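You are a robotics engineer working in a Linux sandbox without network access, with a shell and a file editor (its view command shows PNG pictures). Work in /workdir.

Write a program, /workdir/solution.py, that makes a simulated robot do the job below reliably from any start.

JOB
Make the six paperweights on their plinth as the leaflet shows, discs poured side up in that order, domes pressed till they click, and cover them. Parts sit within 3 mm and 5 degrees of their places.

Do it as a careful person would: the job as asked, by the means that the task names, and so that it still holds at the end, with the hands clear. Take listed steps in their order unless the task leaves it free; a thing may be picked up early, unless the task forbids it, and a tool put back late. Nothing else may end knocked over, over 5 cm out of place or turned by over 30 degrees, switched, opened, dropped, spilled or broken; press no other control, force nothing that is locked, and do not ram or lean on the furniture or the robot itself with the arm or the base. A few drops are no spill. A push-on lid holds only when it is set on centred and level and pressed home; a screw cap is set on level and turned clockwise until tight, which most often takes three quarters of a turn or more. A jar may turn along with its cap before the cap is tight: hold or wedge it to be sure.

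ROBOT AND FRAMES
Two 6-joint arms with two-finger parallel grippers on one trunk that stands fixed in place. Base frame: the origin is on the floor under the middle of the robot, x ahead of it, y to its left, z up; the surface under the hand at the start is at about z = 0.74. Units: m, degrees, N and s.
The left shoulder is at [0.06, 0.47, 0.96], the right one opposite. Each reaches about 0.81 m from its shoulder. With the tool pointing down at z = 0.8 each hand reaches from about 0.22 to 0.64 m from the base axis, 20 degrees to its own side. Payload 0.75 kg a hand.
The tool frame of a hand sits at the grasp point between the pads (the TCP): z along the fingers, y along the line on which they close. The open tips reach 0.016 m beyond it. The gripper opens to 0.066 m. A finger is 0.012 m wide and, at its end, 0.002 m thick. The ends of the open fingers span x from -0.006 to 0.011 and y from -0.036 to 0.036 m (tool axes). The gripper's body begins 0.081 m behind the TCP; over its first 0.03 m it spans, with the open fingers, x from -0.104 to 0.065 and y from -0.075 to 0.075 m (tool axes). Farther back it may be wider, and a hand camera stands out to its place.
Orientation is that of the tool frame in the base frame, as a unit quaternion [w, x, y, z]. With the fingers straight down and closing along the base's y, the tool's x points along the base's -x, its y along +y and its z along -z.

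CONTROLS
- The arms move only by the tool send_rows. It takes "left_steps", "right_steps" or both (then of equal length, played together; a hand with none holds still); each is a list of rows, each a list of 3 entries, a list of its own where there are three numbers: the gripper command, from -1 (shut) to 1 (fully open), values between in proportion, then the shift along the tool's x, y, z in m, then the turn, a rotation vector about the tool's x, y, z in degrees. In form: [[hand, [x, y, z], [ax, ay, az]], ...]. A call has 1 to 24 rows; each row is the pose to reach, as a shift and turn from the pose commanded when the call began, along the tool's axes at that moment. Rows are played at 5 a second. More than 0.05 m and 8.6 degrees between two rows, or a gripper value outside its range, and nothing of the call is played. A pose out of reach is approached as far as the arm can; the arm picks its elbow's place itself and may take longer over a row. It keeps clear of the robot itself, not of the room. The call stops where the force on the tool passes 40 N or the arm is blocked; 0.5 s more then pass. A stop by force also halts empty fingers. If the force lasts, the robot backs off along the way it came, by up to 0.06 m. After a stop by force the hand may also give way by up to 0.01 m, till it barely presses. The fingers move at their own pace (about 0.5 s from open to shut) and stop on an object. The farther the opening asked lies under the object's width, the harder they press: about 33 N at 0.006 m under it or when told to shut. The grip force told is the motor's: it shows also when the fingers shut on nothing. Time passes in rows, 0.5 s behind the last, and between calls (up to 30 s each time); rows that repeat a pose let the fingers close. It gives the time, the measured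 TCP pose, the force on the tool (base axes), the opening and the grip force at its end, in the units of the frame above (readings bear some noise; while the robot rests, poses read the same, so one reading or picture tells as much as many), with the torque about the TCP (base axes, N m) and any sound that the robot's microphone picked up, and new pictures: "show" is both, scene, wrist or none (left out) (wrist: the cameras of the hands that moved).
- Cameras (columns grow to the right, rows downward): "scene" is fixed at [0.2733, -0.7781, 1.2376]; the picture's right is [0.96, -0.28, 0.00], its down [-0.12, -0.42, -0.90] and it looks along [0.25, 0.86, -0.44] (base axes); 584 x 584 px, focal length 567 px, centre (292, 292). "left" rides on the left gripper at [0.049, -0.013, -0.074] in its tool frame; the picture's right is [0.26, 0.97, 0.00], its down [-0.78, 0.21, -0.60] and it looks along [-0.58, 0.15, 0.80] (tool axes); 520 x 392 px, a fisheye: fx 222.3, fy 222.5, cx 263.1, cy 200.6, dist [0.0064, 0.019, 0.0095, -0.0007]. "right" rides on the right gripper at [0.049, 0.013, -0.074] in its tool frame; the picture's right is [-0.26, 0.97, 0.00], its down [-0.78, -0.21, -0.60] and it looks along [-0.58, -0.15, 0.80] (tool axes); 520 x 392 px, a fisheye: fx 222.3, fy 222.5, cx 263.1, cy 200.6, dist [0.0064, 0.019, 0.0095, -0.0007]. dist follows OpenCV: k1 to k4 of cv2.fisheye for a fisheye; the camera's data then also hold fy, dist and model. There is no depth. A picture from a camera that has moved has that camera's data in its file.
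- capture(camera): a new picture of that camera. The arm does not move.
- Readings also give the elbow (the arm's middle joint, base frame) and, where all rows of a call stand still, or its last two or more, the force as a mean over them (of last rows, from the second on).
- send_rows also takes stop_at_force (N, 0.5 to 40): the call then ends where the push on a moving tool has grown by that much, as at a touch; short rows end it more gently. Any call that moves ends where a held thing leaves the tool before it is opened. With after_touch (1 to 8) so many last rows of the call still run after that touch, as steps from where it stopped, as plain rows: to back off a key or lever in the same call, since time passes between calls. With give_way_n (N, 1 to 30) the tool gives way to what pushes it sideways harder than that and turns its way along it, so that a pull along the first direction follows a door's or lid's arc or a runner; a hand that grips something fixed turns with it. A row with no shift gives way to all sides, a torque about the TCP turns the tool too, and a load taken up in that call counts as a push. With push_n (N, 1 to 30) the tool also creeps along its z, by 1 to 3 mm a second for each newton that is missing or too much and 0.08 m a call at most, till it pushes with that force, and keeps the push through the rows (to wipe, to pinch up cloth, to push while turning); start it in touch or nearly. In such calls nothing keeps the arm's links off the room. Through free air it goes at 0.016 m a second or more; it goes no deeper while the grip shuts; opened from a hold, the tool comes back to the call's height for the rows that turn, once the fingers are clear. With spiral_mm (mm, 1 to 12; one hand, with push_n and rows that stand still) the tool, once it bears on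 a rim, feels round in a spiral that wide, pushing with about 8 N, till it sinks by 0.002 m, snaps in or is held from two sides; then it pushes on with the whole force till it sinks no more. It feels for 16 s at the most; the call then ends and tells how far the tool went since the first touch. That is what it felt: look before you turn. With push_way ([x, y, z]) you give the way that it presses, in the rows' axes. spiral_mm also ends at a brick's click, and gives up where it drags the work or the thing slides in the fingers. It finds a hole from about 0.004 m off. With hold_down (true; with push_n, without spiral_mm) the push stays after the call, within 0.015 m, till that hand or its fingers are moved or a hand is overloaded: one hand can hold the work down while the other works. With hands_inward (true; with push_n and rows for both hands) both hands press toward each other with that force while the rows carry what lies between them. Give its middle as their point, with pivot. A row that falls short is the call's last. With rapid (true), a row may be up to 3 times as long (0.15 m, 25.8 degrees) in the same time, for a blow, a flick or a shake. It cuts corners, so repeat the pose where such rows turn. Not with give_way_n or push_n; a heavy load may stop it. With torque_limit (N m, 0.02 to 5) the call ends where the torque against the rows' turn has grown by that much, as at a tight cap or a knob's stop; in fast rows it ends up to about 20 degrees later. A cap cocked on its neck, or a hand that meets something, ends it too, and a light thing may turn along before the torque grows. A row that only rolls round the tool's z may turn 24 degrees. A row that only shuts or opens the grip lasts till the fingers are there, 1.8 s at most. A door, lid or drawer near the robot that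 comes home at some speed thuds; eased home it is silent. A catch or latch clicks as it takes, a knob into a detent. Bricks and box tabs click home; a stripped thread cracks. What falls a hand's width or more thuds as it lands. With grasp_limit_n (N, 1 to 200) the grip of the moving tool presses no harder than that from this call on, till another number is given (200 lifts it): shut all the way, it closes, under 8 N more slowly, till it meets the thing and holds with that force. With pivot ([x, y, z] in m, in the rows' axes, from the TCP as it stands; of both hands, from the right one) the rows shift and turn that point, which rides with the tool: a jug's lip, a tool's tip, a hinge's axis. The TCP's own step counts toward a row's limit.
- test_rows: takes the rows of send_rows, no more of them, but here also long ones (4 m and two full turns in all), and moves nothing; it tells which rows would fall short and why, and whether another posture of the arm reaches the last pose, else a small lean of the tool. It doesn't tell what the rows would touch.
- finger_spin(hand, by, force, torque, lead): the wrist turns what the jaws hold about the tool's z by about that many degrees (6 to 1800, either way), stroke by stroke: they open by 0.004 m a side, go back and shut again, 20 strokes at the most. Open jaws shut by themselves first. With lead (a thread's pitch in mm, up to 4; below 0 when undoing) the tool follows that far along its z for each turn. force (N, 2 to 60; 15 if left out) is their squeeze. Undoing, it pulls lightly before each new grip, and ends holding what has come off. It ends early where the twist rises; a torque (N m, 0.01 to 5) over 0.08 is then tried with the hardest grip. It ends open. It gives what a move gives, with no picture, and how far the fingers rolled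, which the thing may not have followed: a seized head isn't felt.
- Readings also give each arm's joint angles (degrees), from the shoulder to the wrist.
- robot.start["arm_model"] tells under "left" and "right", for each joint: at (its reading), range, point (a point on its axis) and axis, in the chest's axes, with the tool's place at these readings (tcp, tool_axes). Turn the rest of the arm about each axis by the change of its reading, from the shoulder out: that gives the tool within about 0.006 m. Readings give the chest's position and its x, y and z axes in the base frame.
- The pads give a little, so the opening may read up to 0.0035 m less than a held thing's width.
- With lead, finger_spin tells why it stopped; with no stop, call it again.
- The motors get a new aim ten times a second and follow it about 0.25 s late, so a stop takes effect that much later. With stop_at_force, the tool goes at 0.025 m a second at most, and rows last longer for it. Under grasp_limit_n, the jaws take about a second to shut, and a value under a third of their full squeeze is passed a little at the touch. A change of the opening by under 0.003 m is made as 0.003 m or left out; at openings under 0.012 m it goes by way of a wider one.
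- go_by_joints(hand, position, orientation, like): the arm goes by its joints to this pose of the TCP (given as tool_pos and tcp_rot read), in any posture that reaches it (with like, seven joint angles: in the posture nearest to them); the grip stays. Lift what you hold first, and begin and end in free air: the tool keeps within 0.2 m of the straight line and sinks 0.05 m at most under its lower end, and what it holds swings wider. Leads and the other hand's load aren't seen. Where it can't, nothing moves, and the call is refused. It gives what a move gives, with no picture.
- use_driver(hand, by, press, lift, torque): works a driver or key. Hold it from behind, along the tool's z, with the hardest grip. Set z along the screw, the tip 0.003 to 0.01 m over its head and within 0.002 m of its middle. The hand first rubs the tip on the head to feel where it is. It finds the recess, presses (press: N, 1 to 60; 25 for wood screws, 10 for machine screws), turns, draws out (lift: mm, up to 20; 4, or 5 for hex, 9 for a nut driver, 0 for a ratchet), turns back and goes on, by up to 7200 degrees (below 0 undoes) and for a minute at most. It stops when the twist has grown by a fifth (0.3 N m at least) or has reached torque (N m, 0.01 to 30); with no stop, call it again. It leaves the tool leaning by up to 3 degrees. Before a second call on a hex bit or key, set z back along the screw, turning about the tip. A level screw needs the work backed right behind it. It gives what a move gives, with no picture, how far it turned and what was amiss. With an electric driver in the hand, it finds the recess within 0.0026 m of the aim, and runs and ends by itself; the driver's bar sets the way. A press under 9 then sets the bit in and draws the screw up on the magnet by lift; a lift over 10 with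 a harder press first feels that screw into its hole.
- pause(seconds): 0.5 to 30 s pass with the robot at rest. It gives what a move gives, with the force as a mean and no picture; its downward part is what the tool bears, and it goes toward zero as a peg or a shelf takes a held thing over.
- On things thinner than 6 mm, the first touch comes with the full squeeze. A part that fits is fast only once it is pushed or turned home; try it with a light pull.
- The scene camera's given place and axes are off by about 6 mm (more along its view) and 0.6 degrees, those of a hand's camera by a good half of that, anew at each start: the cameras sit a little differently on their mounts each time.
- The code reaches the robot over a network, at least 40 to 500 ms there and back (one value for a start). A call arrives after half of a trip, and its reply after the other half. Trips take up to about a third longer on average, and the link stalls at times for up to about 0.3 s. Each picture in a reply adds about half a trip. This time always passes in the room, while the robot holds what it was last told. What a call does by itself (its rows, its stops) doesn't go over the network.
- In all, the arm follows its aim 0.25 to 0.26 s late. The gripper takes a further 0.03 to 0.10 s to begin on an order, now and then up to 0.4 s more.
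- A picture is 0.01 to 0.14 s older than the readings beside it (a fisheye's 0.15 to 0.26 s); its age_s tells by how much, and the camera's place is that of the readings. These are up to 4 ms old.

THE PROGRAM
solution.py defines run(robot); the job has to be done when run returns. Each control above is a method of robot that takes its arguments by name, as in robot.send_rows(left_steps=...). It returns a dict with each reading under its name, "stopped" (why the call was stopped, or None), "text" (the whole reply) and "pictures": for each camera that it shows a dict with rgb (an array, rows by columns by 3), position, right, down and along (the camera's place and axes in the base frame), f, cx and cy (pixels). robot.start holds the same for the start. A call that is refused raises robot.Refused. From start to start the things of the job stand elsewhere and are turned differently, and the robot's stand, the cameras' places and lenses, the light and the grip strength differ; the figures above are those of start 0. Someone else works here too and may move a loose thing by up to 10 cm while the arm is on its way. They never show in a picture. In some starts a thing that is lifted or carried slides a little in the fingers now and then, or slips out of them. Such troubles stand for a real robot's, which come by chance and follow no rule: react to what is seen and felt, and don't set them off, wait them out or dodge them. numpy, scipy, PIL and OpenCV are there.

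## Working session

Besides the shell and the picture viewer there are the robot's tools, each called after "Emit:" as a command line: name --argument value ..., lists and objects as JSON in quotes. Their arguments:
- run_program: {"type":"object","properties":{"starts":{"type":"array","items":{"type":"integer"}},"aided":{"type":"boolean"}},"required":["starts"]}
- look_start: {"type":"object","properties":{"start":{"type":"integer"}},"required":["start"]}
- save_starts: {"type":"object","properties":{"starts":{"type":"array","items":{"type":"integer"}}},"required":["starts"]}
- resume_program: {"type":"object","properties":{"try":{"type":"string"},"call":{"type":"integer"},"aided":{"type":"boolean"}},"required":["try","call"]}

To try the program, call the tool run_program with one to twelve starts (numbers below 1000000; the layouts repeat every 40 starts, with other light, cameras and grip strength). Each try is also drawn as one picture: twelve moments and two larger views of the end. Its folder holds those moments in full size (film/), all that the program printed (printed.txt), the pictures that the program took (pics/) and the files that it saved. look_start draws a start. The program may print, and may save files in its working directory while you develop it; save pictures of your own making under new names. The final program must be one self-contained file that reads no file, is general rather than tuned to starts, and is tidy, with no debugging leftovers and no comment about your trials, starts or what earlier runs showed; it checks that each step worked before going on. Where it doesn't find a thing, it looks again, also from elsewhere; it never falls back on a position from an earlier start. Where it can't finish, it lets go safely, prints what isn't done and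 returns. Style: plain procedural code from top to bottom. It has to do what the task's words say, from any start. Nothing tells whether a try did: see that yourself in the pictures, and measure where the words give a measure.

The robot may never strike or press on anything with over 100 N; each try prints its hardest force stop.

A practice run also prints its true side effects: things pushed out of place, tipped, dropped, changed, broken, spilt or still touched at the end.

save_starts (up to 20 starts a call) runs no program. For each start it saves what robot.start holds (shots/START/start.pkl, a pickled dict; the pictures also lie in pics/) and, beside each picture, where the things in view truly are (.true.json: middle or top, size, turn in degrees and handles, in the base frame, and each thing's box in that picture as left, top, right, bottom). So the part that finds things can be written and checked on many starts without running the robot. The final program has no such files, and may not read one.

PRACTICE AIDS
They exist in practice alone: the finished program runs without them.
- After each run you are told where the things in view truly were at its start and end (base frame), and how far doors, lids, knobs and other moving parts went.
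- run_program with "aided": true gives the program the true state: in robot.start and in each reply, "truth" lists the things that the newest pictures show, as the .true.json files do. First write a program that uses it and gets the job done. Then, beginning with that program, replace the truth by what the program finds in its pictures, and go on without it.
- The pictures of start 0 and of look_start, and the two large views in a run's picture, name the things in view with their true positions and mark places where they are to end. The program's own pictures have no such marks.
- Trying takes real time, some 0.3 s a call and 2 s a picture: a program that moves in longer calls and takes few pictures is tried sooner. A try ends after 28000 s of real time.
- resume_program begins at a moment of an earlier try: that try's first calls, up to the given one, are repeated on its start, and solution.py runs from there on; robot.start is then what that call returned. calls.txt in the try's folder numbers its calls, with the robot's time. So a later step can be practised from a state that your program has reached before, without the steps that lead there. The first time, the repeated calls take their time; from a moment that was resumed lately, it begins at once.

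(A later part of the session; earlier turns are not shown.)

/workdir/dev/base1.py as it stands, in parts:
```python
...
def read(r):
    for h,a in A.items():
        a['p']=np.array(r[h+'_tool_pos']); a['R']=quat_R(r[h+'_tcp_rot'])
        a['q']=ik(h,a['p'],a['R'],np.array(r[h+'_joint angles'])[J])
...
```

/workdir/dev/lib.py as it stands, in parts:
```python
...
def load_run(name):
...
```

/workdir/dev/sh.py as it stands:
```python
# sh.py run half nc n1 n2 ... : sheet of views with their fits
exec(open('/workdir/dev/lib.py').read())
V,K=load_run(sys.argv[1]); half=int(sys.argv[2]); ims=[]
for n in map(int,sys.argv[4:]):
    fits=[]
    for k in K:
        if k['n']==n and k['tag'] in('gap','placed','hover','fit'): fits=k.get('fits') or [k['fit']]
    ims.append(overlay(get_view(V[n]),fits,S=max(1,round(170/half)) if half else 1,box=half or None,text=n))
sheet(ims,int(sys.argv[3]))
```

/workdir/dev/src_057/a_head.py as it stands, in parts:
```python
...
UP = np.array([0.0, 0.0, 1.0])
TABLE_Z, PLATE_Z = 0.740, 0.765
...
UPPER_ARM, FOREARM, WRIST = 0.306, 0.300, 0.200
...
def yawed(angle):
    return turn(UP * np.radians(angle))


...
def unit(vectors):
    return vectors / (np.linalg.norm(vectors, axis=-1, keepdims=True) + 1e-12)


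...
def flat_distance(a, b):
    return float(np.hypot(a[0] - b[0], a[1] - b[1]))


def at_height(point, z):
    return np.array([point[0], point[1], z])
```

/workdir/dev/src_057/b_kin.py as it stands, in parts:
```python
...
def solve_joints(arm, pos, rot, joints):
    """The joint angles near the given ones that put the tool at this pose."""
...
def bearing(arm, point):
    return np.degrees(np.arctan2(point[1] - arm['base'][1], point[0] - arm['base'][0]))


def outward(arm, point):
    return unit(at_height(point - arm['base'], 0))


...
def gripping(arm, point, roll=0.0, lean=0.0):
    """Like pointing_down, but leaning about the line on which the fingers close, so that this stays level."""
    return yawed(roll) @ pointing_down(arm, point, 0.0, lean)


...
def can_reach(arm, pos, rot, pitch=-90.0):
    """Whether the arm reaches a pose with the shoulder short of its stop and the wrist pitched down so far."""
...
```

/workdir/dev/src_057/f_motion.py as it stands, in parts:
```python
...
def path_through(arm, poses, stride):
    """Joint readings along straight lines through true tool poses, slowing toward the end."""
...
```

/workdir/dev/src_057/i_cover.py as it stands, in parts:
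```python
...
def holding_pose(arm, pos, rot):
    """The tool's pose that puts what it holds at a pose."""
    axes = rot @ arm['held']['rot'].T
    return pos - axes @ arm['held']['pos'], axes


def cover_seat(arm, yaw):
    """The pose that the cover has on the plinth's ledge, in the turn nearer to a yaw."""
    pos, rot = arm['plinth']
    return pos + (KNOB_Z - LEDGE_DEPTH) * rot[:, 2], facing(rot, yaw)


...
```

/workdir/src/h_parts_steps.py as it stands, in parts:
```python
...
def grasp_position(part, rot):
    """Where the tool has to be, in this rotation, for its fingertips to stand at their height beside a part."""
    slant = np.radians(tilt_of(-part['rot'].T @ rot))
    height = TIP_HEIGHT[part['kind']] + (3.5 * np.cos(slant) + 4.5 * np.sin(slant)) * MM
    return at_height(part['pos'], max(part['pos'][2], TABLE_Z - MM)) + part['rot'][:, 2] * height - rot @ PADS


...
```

```bash
cd /workdir; awk '/===== disc yellow/{f=1} f' runs/057_start132/log.txt | sed 's/(the readings.*measured one//' | grep -v "   miss" | cut -c1-260 | head -70
```

```text
c167 v61 ===== disc yellow
c168 v62 survey yellow ((yellow [551.7 -213.5 753.3] 0.657) (teal [499.4 -279.8 748.6] 0.719) (purple [489.7 -155.5 754.0] 0.746) (orange [555.9 -275.4 753.0] 0.602) (orange [599.9 -380.4 755.2] 0.371) (orange [544.0 -149.6 749.5] 0.348) (pink [396.9 -47.5 768
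c169 v63 hover yellow  0.688 68 [0.35 1.10 0.95] [552.0 -212.4 754.3] tilt 0.349 (1.26e-15 -0) 0.145
c172 v63 shut [-0.32 -1.17 0.30] 28.1 plan [3.32 1.16 20.0]
c173 v63 REPLY stopped in row 16 (right hand): the held thing left the tool; the commanded pose is now the measured one (stopped in row 16 (right hand): the held thing left the tool; the commanded pose is now the measured one) (2.6 5.6 1.3)
c173 v63 SLIP [266.1 -26.1 839.2]
c173 v63 ===== disc yellow
c174 v63 ANCHOR right [0.04 -0.07 0.01 0.21 -0.22 -0.20]
c176 v64    plinth 0.697 217 [-0.78 -1.14 -0.20] tilt 0.92
c176 v64 placed False disc yellow None (0.473 44 [-1.55 -1.45 -0.52] 1.21e-06) (0.556 44 [-1.20 -1.26 -1.50] 1.8)
c177 v65    plinth 0.656 237 [0.17 0.11 -0.20] tilt 0.454
c177 v65 placed False disc yellow None (0.457 44 [-0.00 -2.31 -0.26] 1.48e-06) (0.376 44 [-0.19 0.64 3.04] 2.5)
c178 v66    plinth 0.715 216 [-0.02 0.43 0.22] tilt 0.809
c178 v66 placed False disc yellow None (0.373 44 [-0.76 -0.43 0.08] 1.21e-06) (0.545 44 [-1.08 -1.39 5.28] 5.9)
c178 v66 ===== disc yellow
c179 v67 survey yellow ((yellow [309.3 -45.9 767.5] 0.653) (pink [399.6 -37.7 767.6] 0.572) (orange [446.9 -82.3 752.9] 0.352) (purple [473.0 -155.6 754.3] 0.531) (teal [373.6 67.9 763.3] 0.44) (orange [344.4 69.5 769.8] 0.271) (orange [454.9 -120.4 755.5] 0.3
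c180 v68 closer yellow [308.1 -44.4 767.5] 0.527 0.0928
c181 v69 survey yellow ((teal [499.1 -279.8 749.1] 0.688) (purple [489.7 -155.5 753.6] 0.709) (orange [556.0 -275.8 752.6] 0.579) (orange [601.4 -381.5 752.9] 0.366) (pink [699.3 -46.6 748.4] 0.428) (orange [544.3 -150.8 754.5] 0.348) (orange [458.8 -87.7 750.
c182 v70 survey yellow ((purple [489.8 -151.6 750.1] 0.615) (orange [557.3 -273.8 752.6] 0.745) (orange [699.9 -270.5 750.4] 0.717) (orange [550.3 -145.6 746.3] 0.429) (teal [762.2 -405.4 752.5] 0.387) (orange [553.4 -207.0 748.1] 0.275) (teal [727.4 -407.8 74
c183 v71 survey yellow ((teal [499.5 -279.1 752.6] 0.724) (yellow [613.1 -569.6 752.4] 0.529) (orange [604.3 -396.2 751.1] 0.41) (orange [677.3 -433.3 755.2] 0.313) (orange [560.1 -510.7 754.0] 0.262) (orange [554.3 -218.7 753.1] 0.401) (orange [601.3 -342.8 7
c184 v72 survey yellow ((teal [499.2 -281.2 750.4] 0.751) (purple [490.6 -156.9 752.1] 0.771) (orange [556.7 -278.2 751.5] 0.607) (orange [537.6 -154.7 751.5] 0.3) (orange [353.4 -74.0 750.8] 0.503) (pink [246.9 -197.7 752.7] 0.542) (orange [273.0 -78.2 749.8]
c185 v73 survey yellow ((purple [489.1 -156.0 751.5] 0.657) (blue [327.1 -26.9 765.9] 0.643) (pink [395.4 -31.5 764.8] 0.666) (orange [551.4 -269.4 747.1] 0.474) (yellow [495.9 -270.6 749.4] 0.442) (orange [488.4 -210.2 753.9] 0.334) (orange [347.4 129.6 750.7
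c186 v74 survey yellow ((pink [706.0 -32.3 744.6] 0.464) (pink [462.6 43.8 752.1] 0.407) (orange [546.3 -145.8 754.3] 0.304) (orange [547.7 -212.1 753.5] 0.373) (orange [723.9 -161.3 749.8] 0.327) (orange [702.5 -64.4 756.2] 0.281) (orange [569.1 -237.5 753.9]
c187 v75 survey yellow ((yellow [308.5 -44.5 768.1] 0.687) (pink [399.8 -35.0 766.9] 0.63) (blue [334.0 -30.5 763.1] 0.544) (purple [488.6 -157.9 752.0] 0.759) (pink [433.7 25.2 768.6] 0.496) (teal [498.2 -283.2 749.6] 0.696) (orange [482.5 -212.3 751.6] 0.321
c188 v76 closer yellow [307.5 -40.4 758.5] 0.615 12.7
c189 v77 survey yellow ((teal [502.0 -280.8 750.0] 0.795) (purple [243.9 -206.8 751.2] 0.44) (orange [474.3 -325.9 752.8] 0.404) (orange [254.1 -509.8 751.9] 0.252) (orange [418.4 -512.4 753.6] 0.294))
c190 v78 survey yellow ((yellow [307.1 -46.7 772.2] 0.498) (pink [397.6 -36.8 767.2] 0.553) (blue [331.4 -32.3 767.1] 0.516) (pink [427.7 30.9 768.6] 0.478) (orange [450.2 -81.5 749.1] 0.324) (orange [342.6 109.4 754.1] 0.415) (orange [231.4 -58.9 762.9] 0.37)
c191 v79 closer yellow [308.0 -44.5 767.7] 0.581 0.54
c192 v80 hover yellow  0.615 54 [0.60 -1.20 4.50] [308.6 -45.7 772.2] tilt 14.7 (-29.9 1.7) 0.189
c193 v81 hover yellow  0.497 63 [-0.63 0.38 2.30] [307.9 -45.3 774.5] tilt 26.6 (-29.5 11.3) 0.185
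c193 v81 SETBACK the disc is not where it was seen
c193 v81 ===== disc yellow
c194 v82 survey yellow ((yellow [308.3 -44.8 765.7] 0.616) (purple [487.1 -158.2 753.5] 0.681) (pink [396.6 -35.8 765.7] 0.636) (blue [330.3 -35.1 772.7] 0.621) (pink [449.1 41.3 751.6] 0.511) (orange [447.7 -79.9 752.2] 0.333) (teal [382.1 68.3 765.5] 0.38) (
c195 v83 closer yellow [307.5 -40.6 759.8] 0.642 12.9
c196 v84 survey yellow ((teal [499.5 -279.8 748.7] 0.703) (purple [490.1 -155.1 752.4] 0.729) (orange [555.8 -275.7 753.0] 0.616) (orange [603.1 -380.0 753.3] 0.444) (orange [544.8 -150.5 749.9] 0.304) (pink [397.1 -49.8 770.2] 0.39) (pink [695.5 -50.4 751.5] 
c197 v85 survey yellow ((purple [490.2 -152.3 752.1] 0.597) (orange [557.4 -273.7 752.0] 0.722) (orange [699.3 -270.3 752.1] 0.711) (orange [550.6 -149.0 749.9] 0.332) (orange [551.4 -207.7 750.9] 0.251) (teal [760.8 -409.3 752.8] 0.303) (teal [726.0 -406.2 74
c198 v86 survey yellow ((teal [500.1 -279.5 752.6] 0.731) (yellow [613.1 -569.2 753.4] 0.477) (orange [604.5 -397.0 751.9] 0.422) (orange [672.6 -435.6 758.4] 0.383) (orange [560.9 -510.5 754.2] 0.292) (orange [600.5 -344.3 756.8] 0.26))
c199 v87 survey yellow ((teal [498.8 -281.3 751.7] 0.757) (purple [492.0 -155.6 750.1] 0.781) (orange [557.2 -277.7 751.1] 0.627) (orange [324.6 -78.5 754.7] 0.385) (orange [353.5 -77.3 751.9] 0.369) (pink [247.2 -197.7 753.1] 0.538) (orange [532.8 -156.7 753.
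c200 v88 survey yellow ((purple [488.8 -156.4 750.7] 0.656) (pink [395.5 -32.5 766.2] 0.648) (blue [327.2 -27.4 766.6] 0.651) (orange [547.4 -265.4 752.9] 0.446) (yellow [494.6 -267.7 755.3] 0.436) (orange [490.0 -211.1 750.1] 0.322) (orange [347.7 127.0 753.2
c201 v89 survey yellow ((pink [708.1 -31.8 743.5] 0.51) (pink [463.3 44.2 753.2] 0.453) (orange [547.1 -145.1 752.4] 0.331) (orange [544.7 -209.7 755.9] 0.34) (orange [723.4 -161.3 751.2] 0.357) (orange [571.4 -238.2 751.1] 0.286) (orange [707.4 -63.0 753.5] 0
c202 v90 survey yellow ((yellow [308.5 -45.3 769.8] 0.691) (pink [400.3 -34.6 767.0] 0.628) (blue [333.2 -30.4 764.8] 0.596) (pink [430.8 22.7 772.1] 0.497) (purple [477.7 -158.2 749.4] 0.486) (teal [496.6 -282.4 752.0] 0.689) (orange [483.1 -212.0 753.2] 0.34
c203 v91 survey yellow ((teal [499.5 -282.3 752.8] 0.785) (purple [246.4 -209.6 750.4] 0.412) (orange [472.3 -326.7 755.1] 0.372) (yellow [385.0 -512.2 752.6] 0.284) (yellow [417.4 -513.2 753.3] 0.297))
c204 v92 survey yellow ((yellow [307.1 -45.3 768.4] 0.538) (pink [397.3 -35.8 765.7] 0.675) (blue [332.3 -29.1 757.6] 0.539) (orange [447.4 -81.0 752.2] 0.306) (orange [455.9 -119.7 757.5] 0.324) (orange [345.6 108.0 752.2] 0.284) (teal [383.2 68.4 762.6] 0.28
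c205 v93 closer yellow [307.7 -40.4 759.5] 0.626 12.7
c206 v94 survey yellow ((teal [497.7 -279.9 753.0] 0.689) (purple [489.3 -155.7 753.8] 0.742) (orange [557.0 -276.1 751.1] 0.683) (pink [692.2 -54.0 751.0] 0.445) (orange [493.9 -212.9 746.6] 0.303) (orange [600.1 -377.9 753.1] 0.324) (orange [541.4 -152.1 752
c207 v95 survey yellow ((purple [489.5 -152.9 752.2] 0.66) (pink [703.3 -50.7 749.6] 0.415) (orange [556.6 -274.2 752.7] 0.732) (orange [491.3 -214.4 752.5] 0.348) (orange [549.6 -148.4 750.8] 0.39) (orange [553.6 -211.3 751.6] 0.301) (teal [755.8 -406.0 754.6
c208 v96 survey yellow ((orange [557.4 -276.0 753.1] 0.737) (teal [499.4 -279.3 752.8] 0.771) (yellow [613.5 -569.4 750.1] 0.532) (orange [558.0 -510.9 750.3] 0.261) (orange [673.8 -435.3 753.3] 0.506) (orange [603.1 -391.6 753.3] 0.457) (orange [548.7 -214.6 
c209 v97 survey yellow ((teal [498.7 -281.1 752.1] 0.779) (purple [490.9 -156.0 751.5] 0.778) (orange [556.0 -277.6 752.7] 0.593) (pink [251.4 -204.3 753.0] 0.394) (orange [450.2 -101.3 752.6] 0.385) (orange [471.8 -319.2 753.0] 0.309) (orange [404.8 -73.7 749
c210 v98 survey yellow ((purple [487.6 -156.3 754.1] 0.663) (blue [326.9 -29.9 769.7] 0.513) (pink [394.9 -33.7 768.0] 0.696) (pink [453.5 38.6 753.7] 0.391) (orange [542.6 -151.5 748.6] 0.348) (orange [456.4 -81.2 749.6] 0.296) (yellow [300.8 -41.4 767.3] 0.2
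c211 v99 survey yellow ((pink [702.0 -36.1 746.4] 0.409) (pink [464.8 36.6 754.4] 0.404) (orange [405.9 -28.2 769.0] 0.471) (orange [743.4 -105.3 756.3] 0.32) (yellow [405.3 25.6 767.9] 0.364) (orange [716.5 -163.3 755.0] 0.307) (orange [462.7 -74.0 754.9] 0.2
c212 v100 survey yellow ((purple [474.1 -158.1 754.6] 0.52) (yellow [308.5 -44.1 769.4] 0.69) (blue [331.5 -32.4 769.0] 0.586) (pink [400.3 -34.1 767.9] 0.606) (orange [443.1 -88.3 756.0] 0.35) (orange [332.5 112.4 752.4] 0.38) (orange [455.0 -123.6 754.4] 0.3
c213 v101 closer yellow [307.7 -40.8 759.5] 0.621 9.6
c214 v102 survey yellow ((teal [499.5 -282.1 752.3] 0.803) (orange [480.0 -226.4 753.1] 0.252) (yellow [513.0 -512.8 754.6] 0.267) (orange [541.3 -230.2 752.3] 0.319) (orange [466.2 -272.3 754.2] 0.386) (orange [531.0 -292.0 753.4] 0.361) (orange [461.9 -199.1
```

```bash
cd /workdir; cat > /tmp/g.py <<'EOF'
exec(open('/workdir/dev/lib.py').read())
V,K=load_run('057_start162'); arm=dict(V[125]['arm']); arm['errors']=np.zeros(6)
def span(pos,rot): return np.linalg.norm(pos - WRIST*rot[:,2]-arm['chest']-arm['point'][1])/(UPPER_ARM+FOREARM)
def grasp(p,margin):
    part=dict(kind='knob',pos=p,rot=np.eye(3))
    for lean in range(0,60,2):
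        rot=gripping(arm,p,0,lean); pos=grasp_position(part,rot)
        if can_reach(arm,pos+margin*outward(arm,pos),rot,13): return lean,pos,rot
for p in [(0.732,-0.232),(0.722,-0.244),(0.725,-0.289),(0.69,-0.236),(0.68,-0.249),(0.677,-0.217),(0.625,-0.267)]:
  for margin in (0.001,0.012,0.02):
    P=np.r_[p,0.806]; lean,pos,rot=grasp(P,margin)
    j=solve_joints(arm,pos,rot,np.array([19,55,50,0,35,0.]))
    j2=solve_joints(arm,pos-0.042*unit(np.array([1.0,0,0])+.5*outward(arm,pos))+.008*UP,rot,j)
    arm['held']=dict(kind='knob',pos=rot.T@(P-pos),rot=rot.T@yawed(90)); worst=[]
    for yaw in range(0,180,10):
        arm['joints']=j.copy(); arm['plinth']=(np.array([0.33,0.0,PLATE_Z]),yawed(yaw))
        seat,axes=cover_seat(arm,90+bearing(arm,arm['plinth'][0])-bearing(arm,P)); high=seat[2]+.056
        inside=at_height(P,high)-max(0,flat_distance(P,arm['base'])-0.6)*outward(arm,P)
        path=np.array(path_through(arm,[holding_pose(arm,at_height(P,P[2]+.018),yawed(90)),holding_pose(arm,inside,yawed(90)),holding_pose(arm,at_height(seat,high),axes),holding_pose(arm,seat,axes)],0.02))
        worst.append((path[:,4].min(),np.abs(path[:,3]).max(),np.abs(np.diff(path[:,3])).max(),path[-1,2]))
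    w=np.array(worst)
    print(p,margin,'lean',lean,'span %.3f'%span(pos,rot),j[[1,2,4]],'drawn pitch %.0f'%j2[4],'carry: min pitch %.0f max froll %.0f max step %.0f min elbow at seat %.0f'%(w[:,0].min(),w[:,1].max(),w[:,2].max(),w[:,3].min()))
EOF
python3 /tmp/g.py; python3 dev/sh.py 057_start132 60 4 68 76 79 80 81 83 64 66
```

```text
(0.732, -0.232) 0.001 lean 40 span 0.955 [60.34 45.46 34.25] drawn pitch 25 carry: min pitch 5 max froll 61 max step 11 min elbow at seat 57
(0.732, -0.232) 0.012 lean 44 span 0.936 [58.   52.11 25.94] drawn pitch 18 carry: min pitch 1 max froll 162 max step 104 min elbow at seat 56
(0.732, -0.232) 0.02 lean 46 span 0.928 [57.13 54.91 22.  ] drawn pitch 14 carry: min pitch 1 max froll 173 max step 113 min elbow at seat 56
(0.722, -0.244) 0.001 lean 36 span 0.953 [59.05 46.27 38.72] drawn pitch 30 carry: min pitch 12 max froll 48 max step 7 min elbow at seat 59
(0.722, -0.244) 0.012 lean 40 span 0.933 [56.47 53.21 30.36] drawn pitch 22 carry: min pitch 5 max froll 61 max step 11 min elbow at seat 58
(0.722, -0.244) 0.02 lean 42 span 0.923 [55.48 56.15 26.41] drawn pitch 19 carry: min pitch 2 max froll 74 max step 14 min elbow at seat 58
(0.725, -0.289) 0.001 lean 32 span 0.957 [59.06 44.69 44.3 ] drawn pitch 35 carry: min pitch 19 max froll 39 max step 5 min elbow at seat 63
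(0.725, -0.289) 0.012 lean 36 span 0.936 [56.05 52.25 35.74] drawn pitch 28 carry: min pitch 12 max froll 48 max step 7 min elbow at seat 63
(0.725, -0.289) 0.02 lean 38 span 0.926 [54.89 55.45 31.71] drawn pitch 24 carry: min pitch 9 max froll 54 max step 8 min elbow at seat 62
(0.69, -0.236) 0.001 lean 28 span 0.951 [57.15 47.08 47.81] drawn pitch 39 carry: min pitch 25 max froll 33 max step 4 min elbow at seat 60
(0.69, -0.236) 0.012 lean 30 span 0.940 [55.5  51.01 43.53] drawn pitch 35 carry: min pitch 22 max froll 36 max step 4 min elbow at seat 59
(0.69, -0.236) 0.02 lean 32 span 0.929 [54.09 54.54 39.41] drawn pitch 32 carry: min pitch 18 max froll 39 max step 5 min elbow at seat 59
(0.68, -0.249) 0.001 lean 24 span 0.951 [56.54 47.07 52.43] drawn pitch 44 carry: min pitch 32 max froll 27 max step 3 min elbow at seat 61
(0.68, -0.249) 0.012 lean 26 span 0.939 [54.78 51.13 48.13] drawn pitch 40 carry: min pitch 28 max froll 30 max step 3 min elbow at seat 60
(0.68, -0.249) 0.02 lean 28 span 0.928 [53.25 54.77 44.02] drawn pitch 36 carry: min pitch 25 max froll 33 max step 4 min elbow at seat 60
(0.677, -0.217) 0.001 lean 26 span 0.954 [57.36 46.04 50.64] drawn pitch 42 carry: min pitch 28 max froll 30 max step 3 min elbow at seat 62
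(0.677, -0.217) 0.012 lean 30 span 0.931 [54.09 53.8  42.15] drawn pitch 35 carry: min pitch 22 max froll 36 max step 5 min elbow at seat 61
(0.677, -0.217) 0.02 lean 32 span 0.920 [52.78 57.12 38.14] drawn pitch 31 carry: min pitch 18 max froll 39 max step 5 min elbow at seat 61
(0.625, -0.267) 0.001 lean 8 span 0.952 [55.25 46.77 70.02] drawn pitch 61 carry: min pitch 58 max froll 8 max step 1 min elbow at seat 62
(0.625, -0.267) 0.012 lean 10 span 0.940 [53.13 51.09 65.82] drawn pitch 58 carry: min pitch 55 max froll 11 max step 1 min elbow at seat 62
(0.625, -0.267) 0.02 lean 12 span 0.927 [51.24 55.   61.8 ] drawn pitch 55 carry: min pitch 51 max froll 13 max step 1 min elbow at seat 62
```

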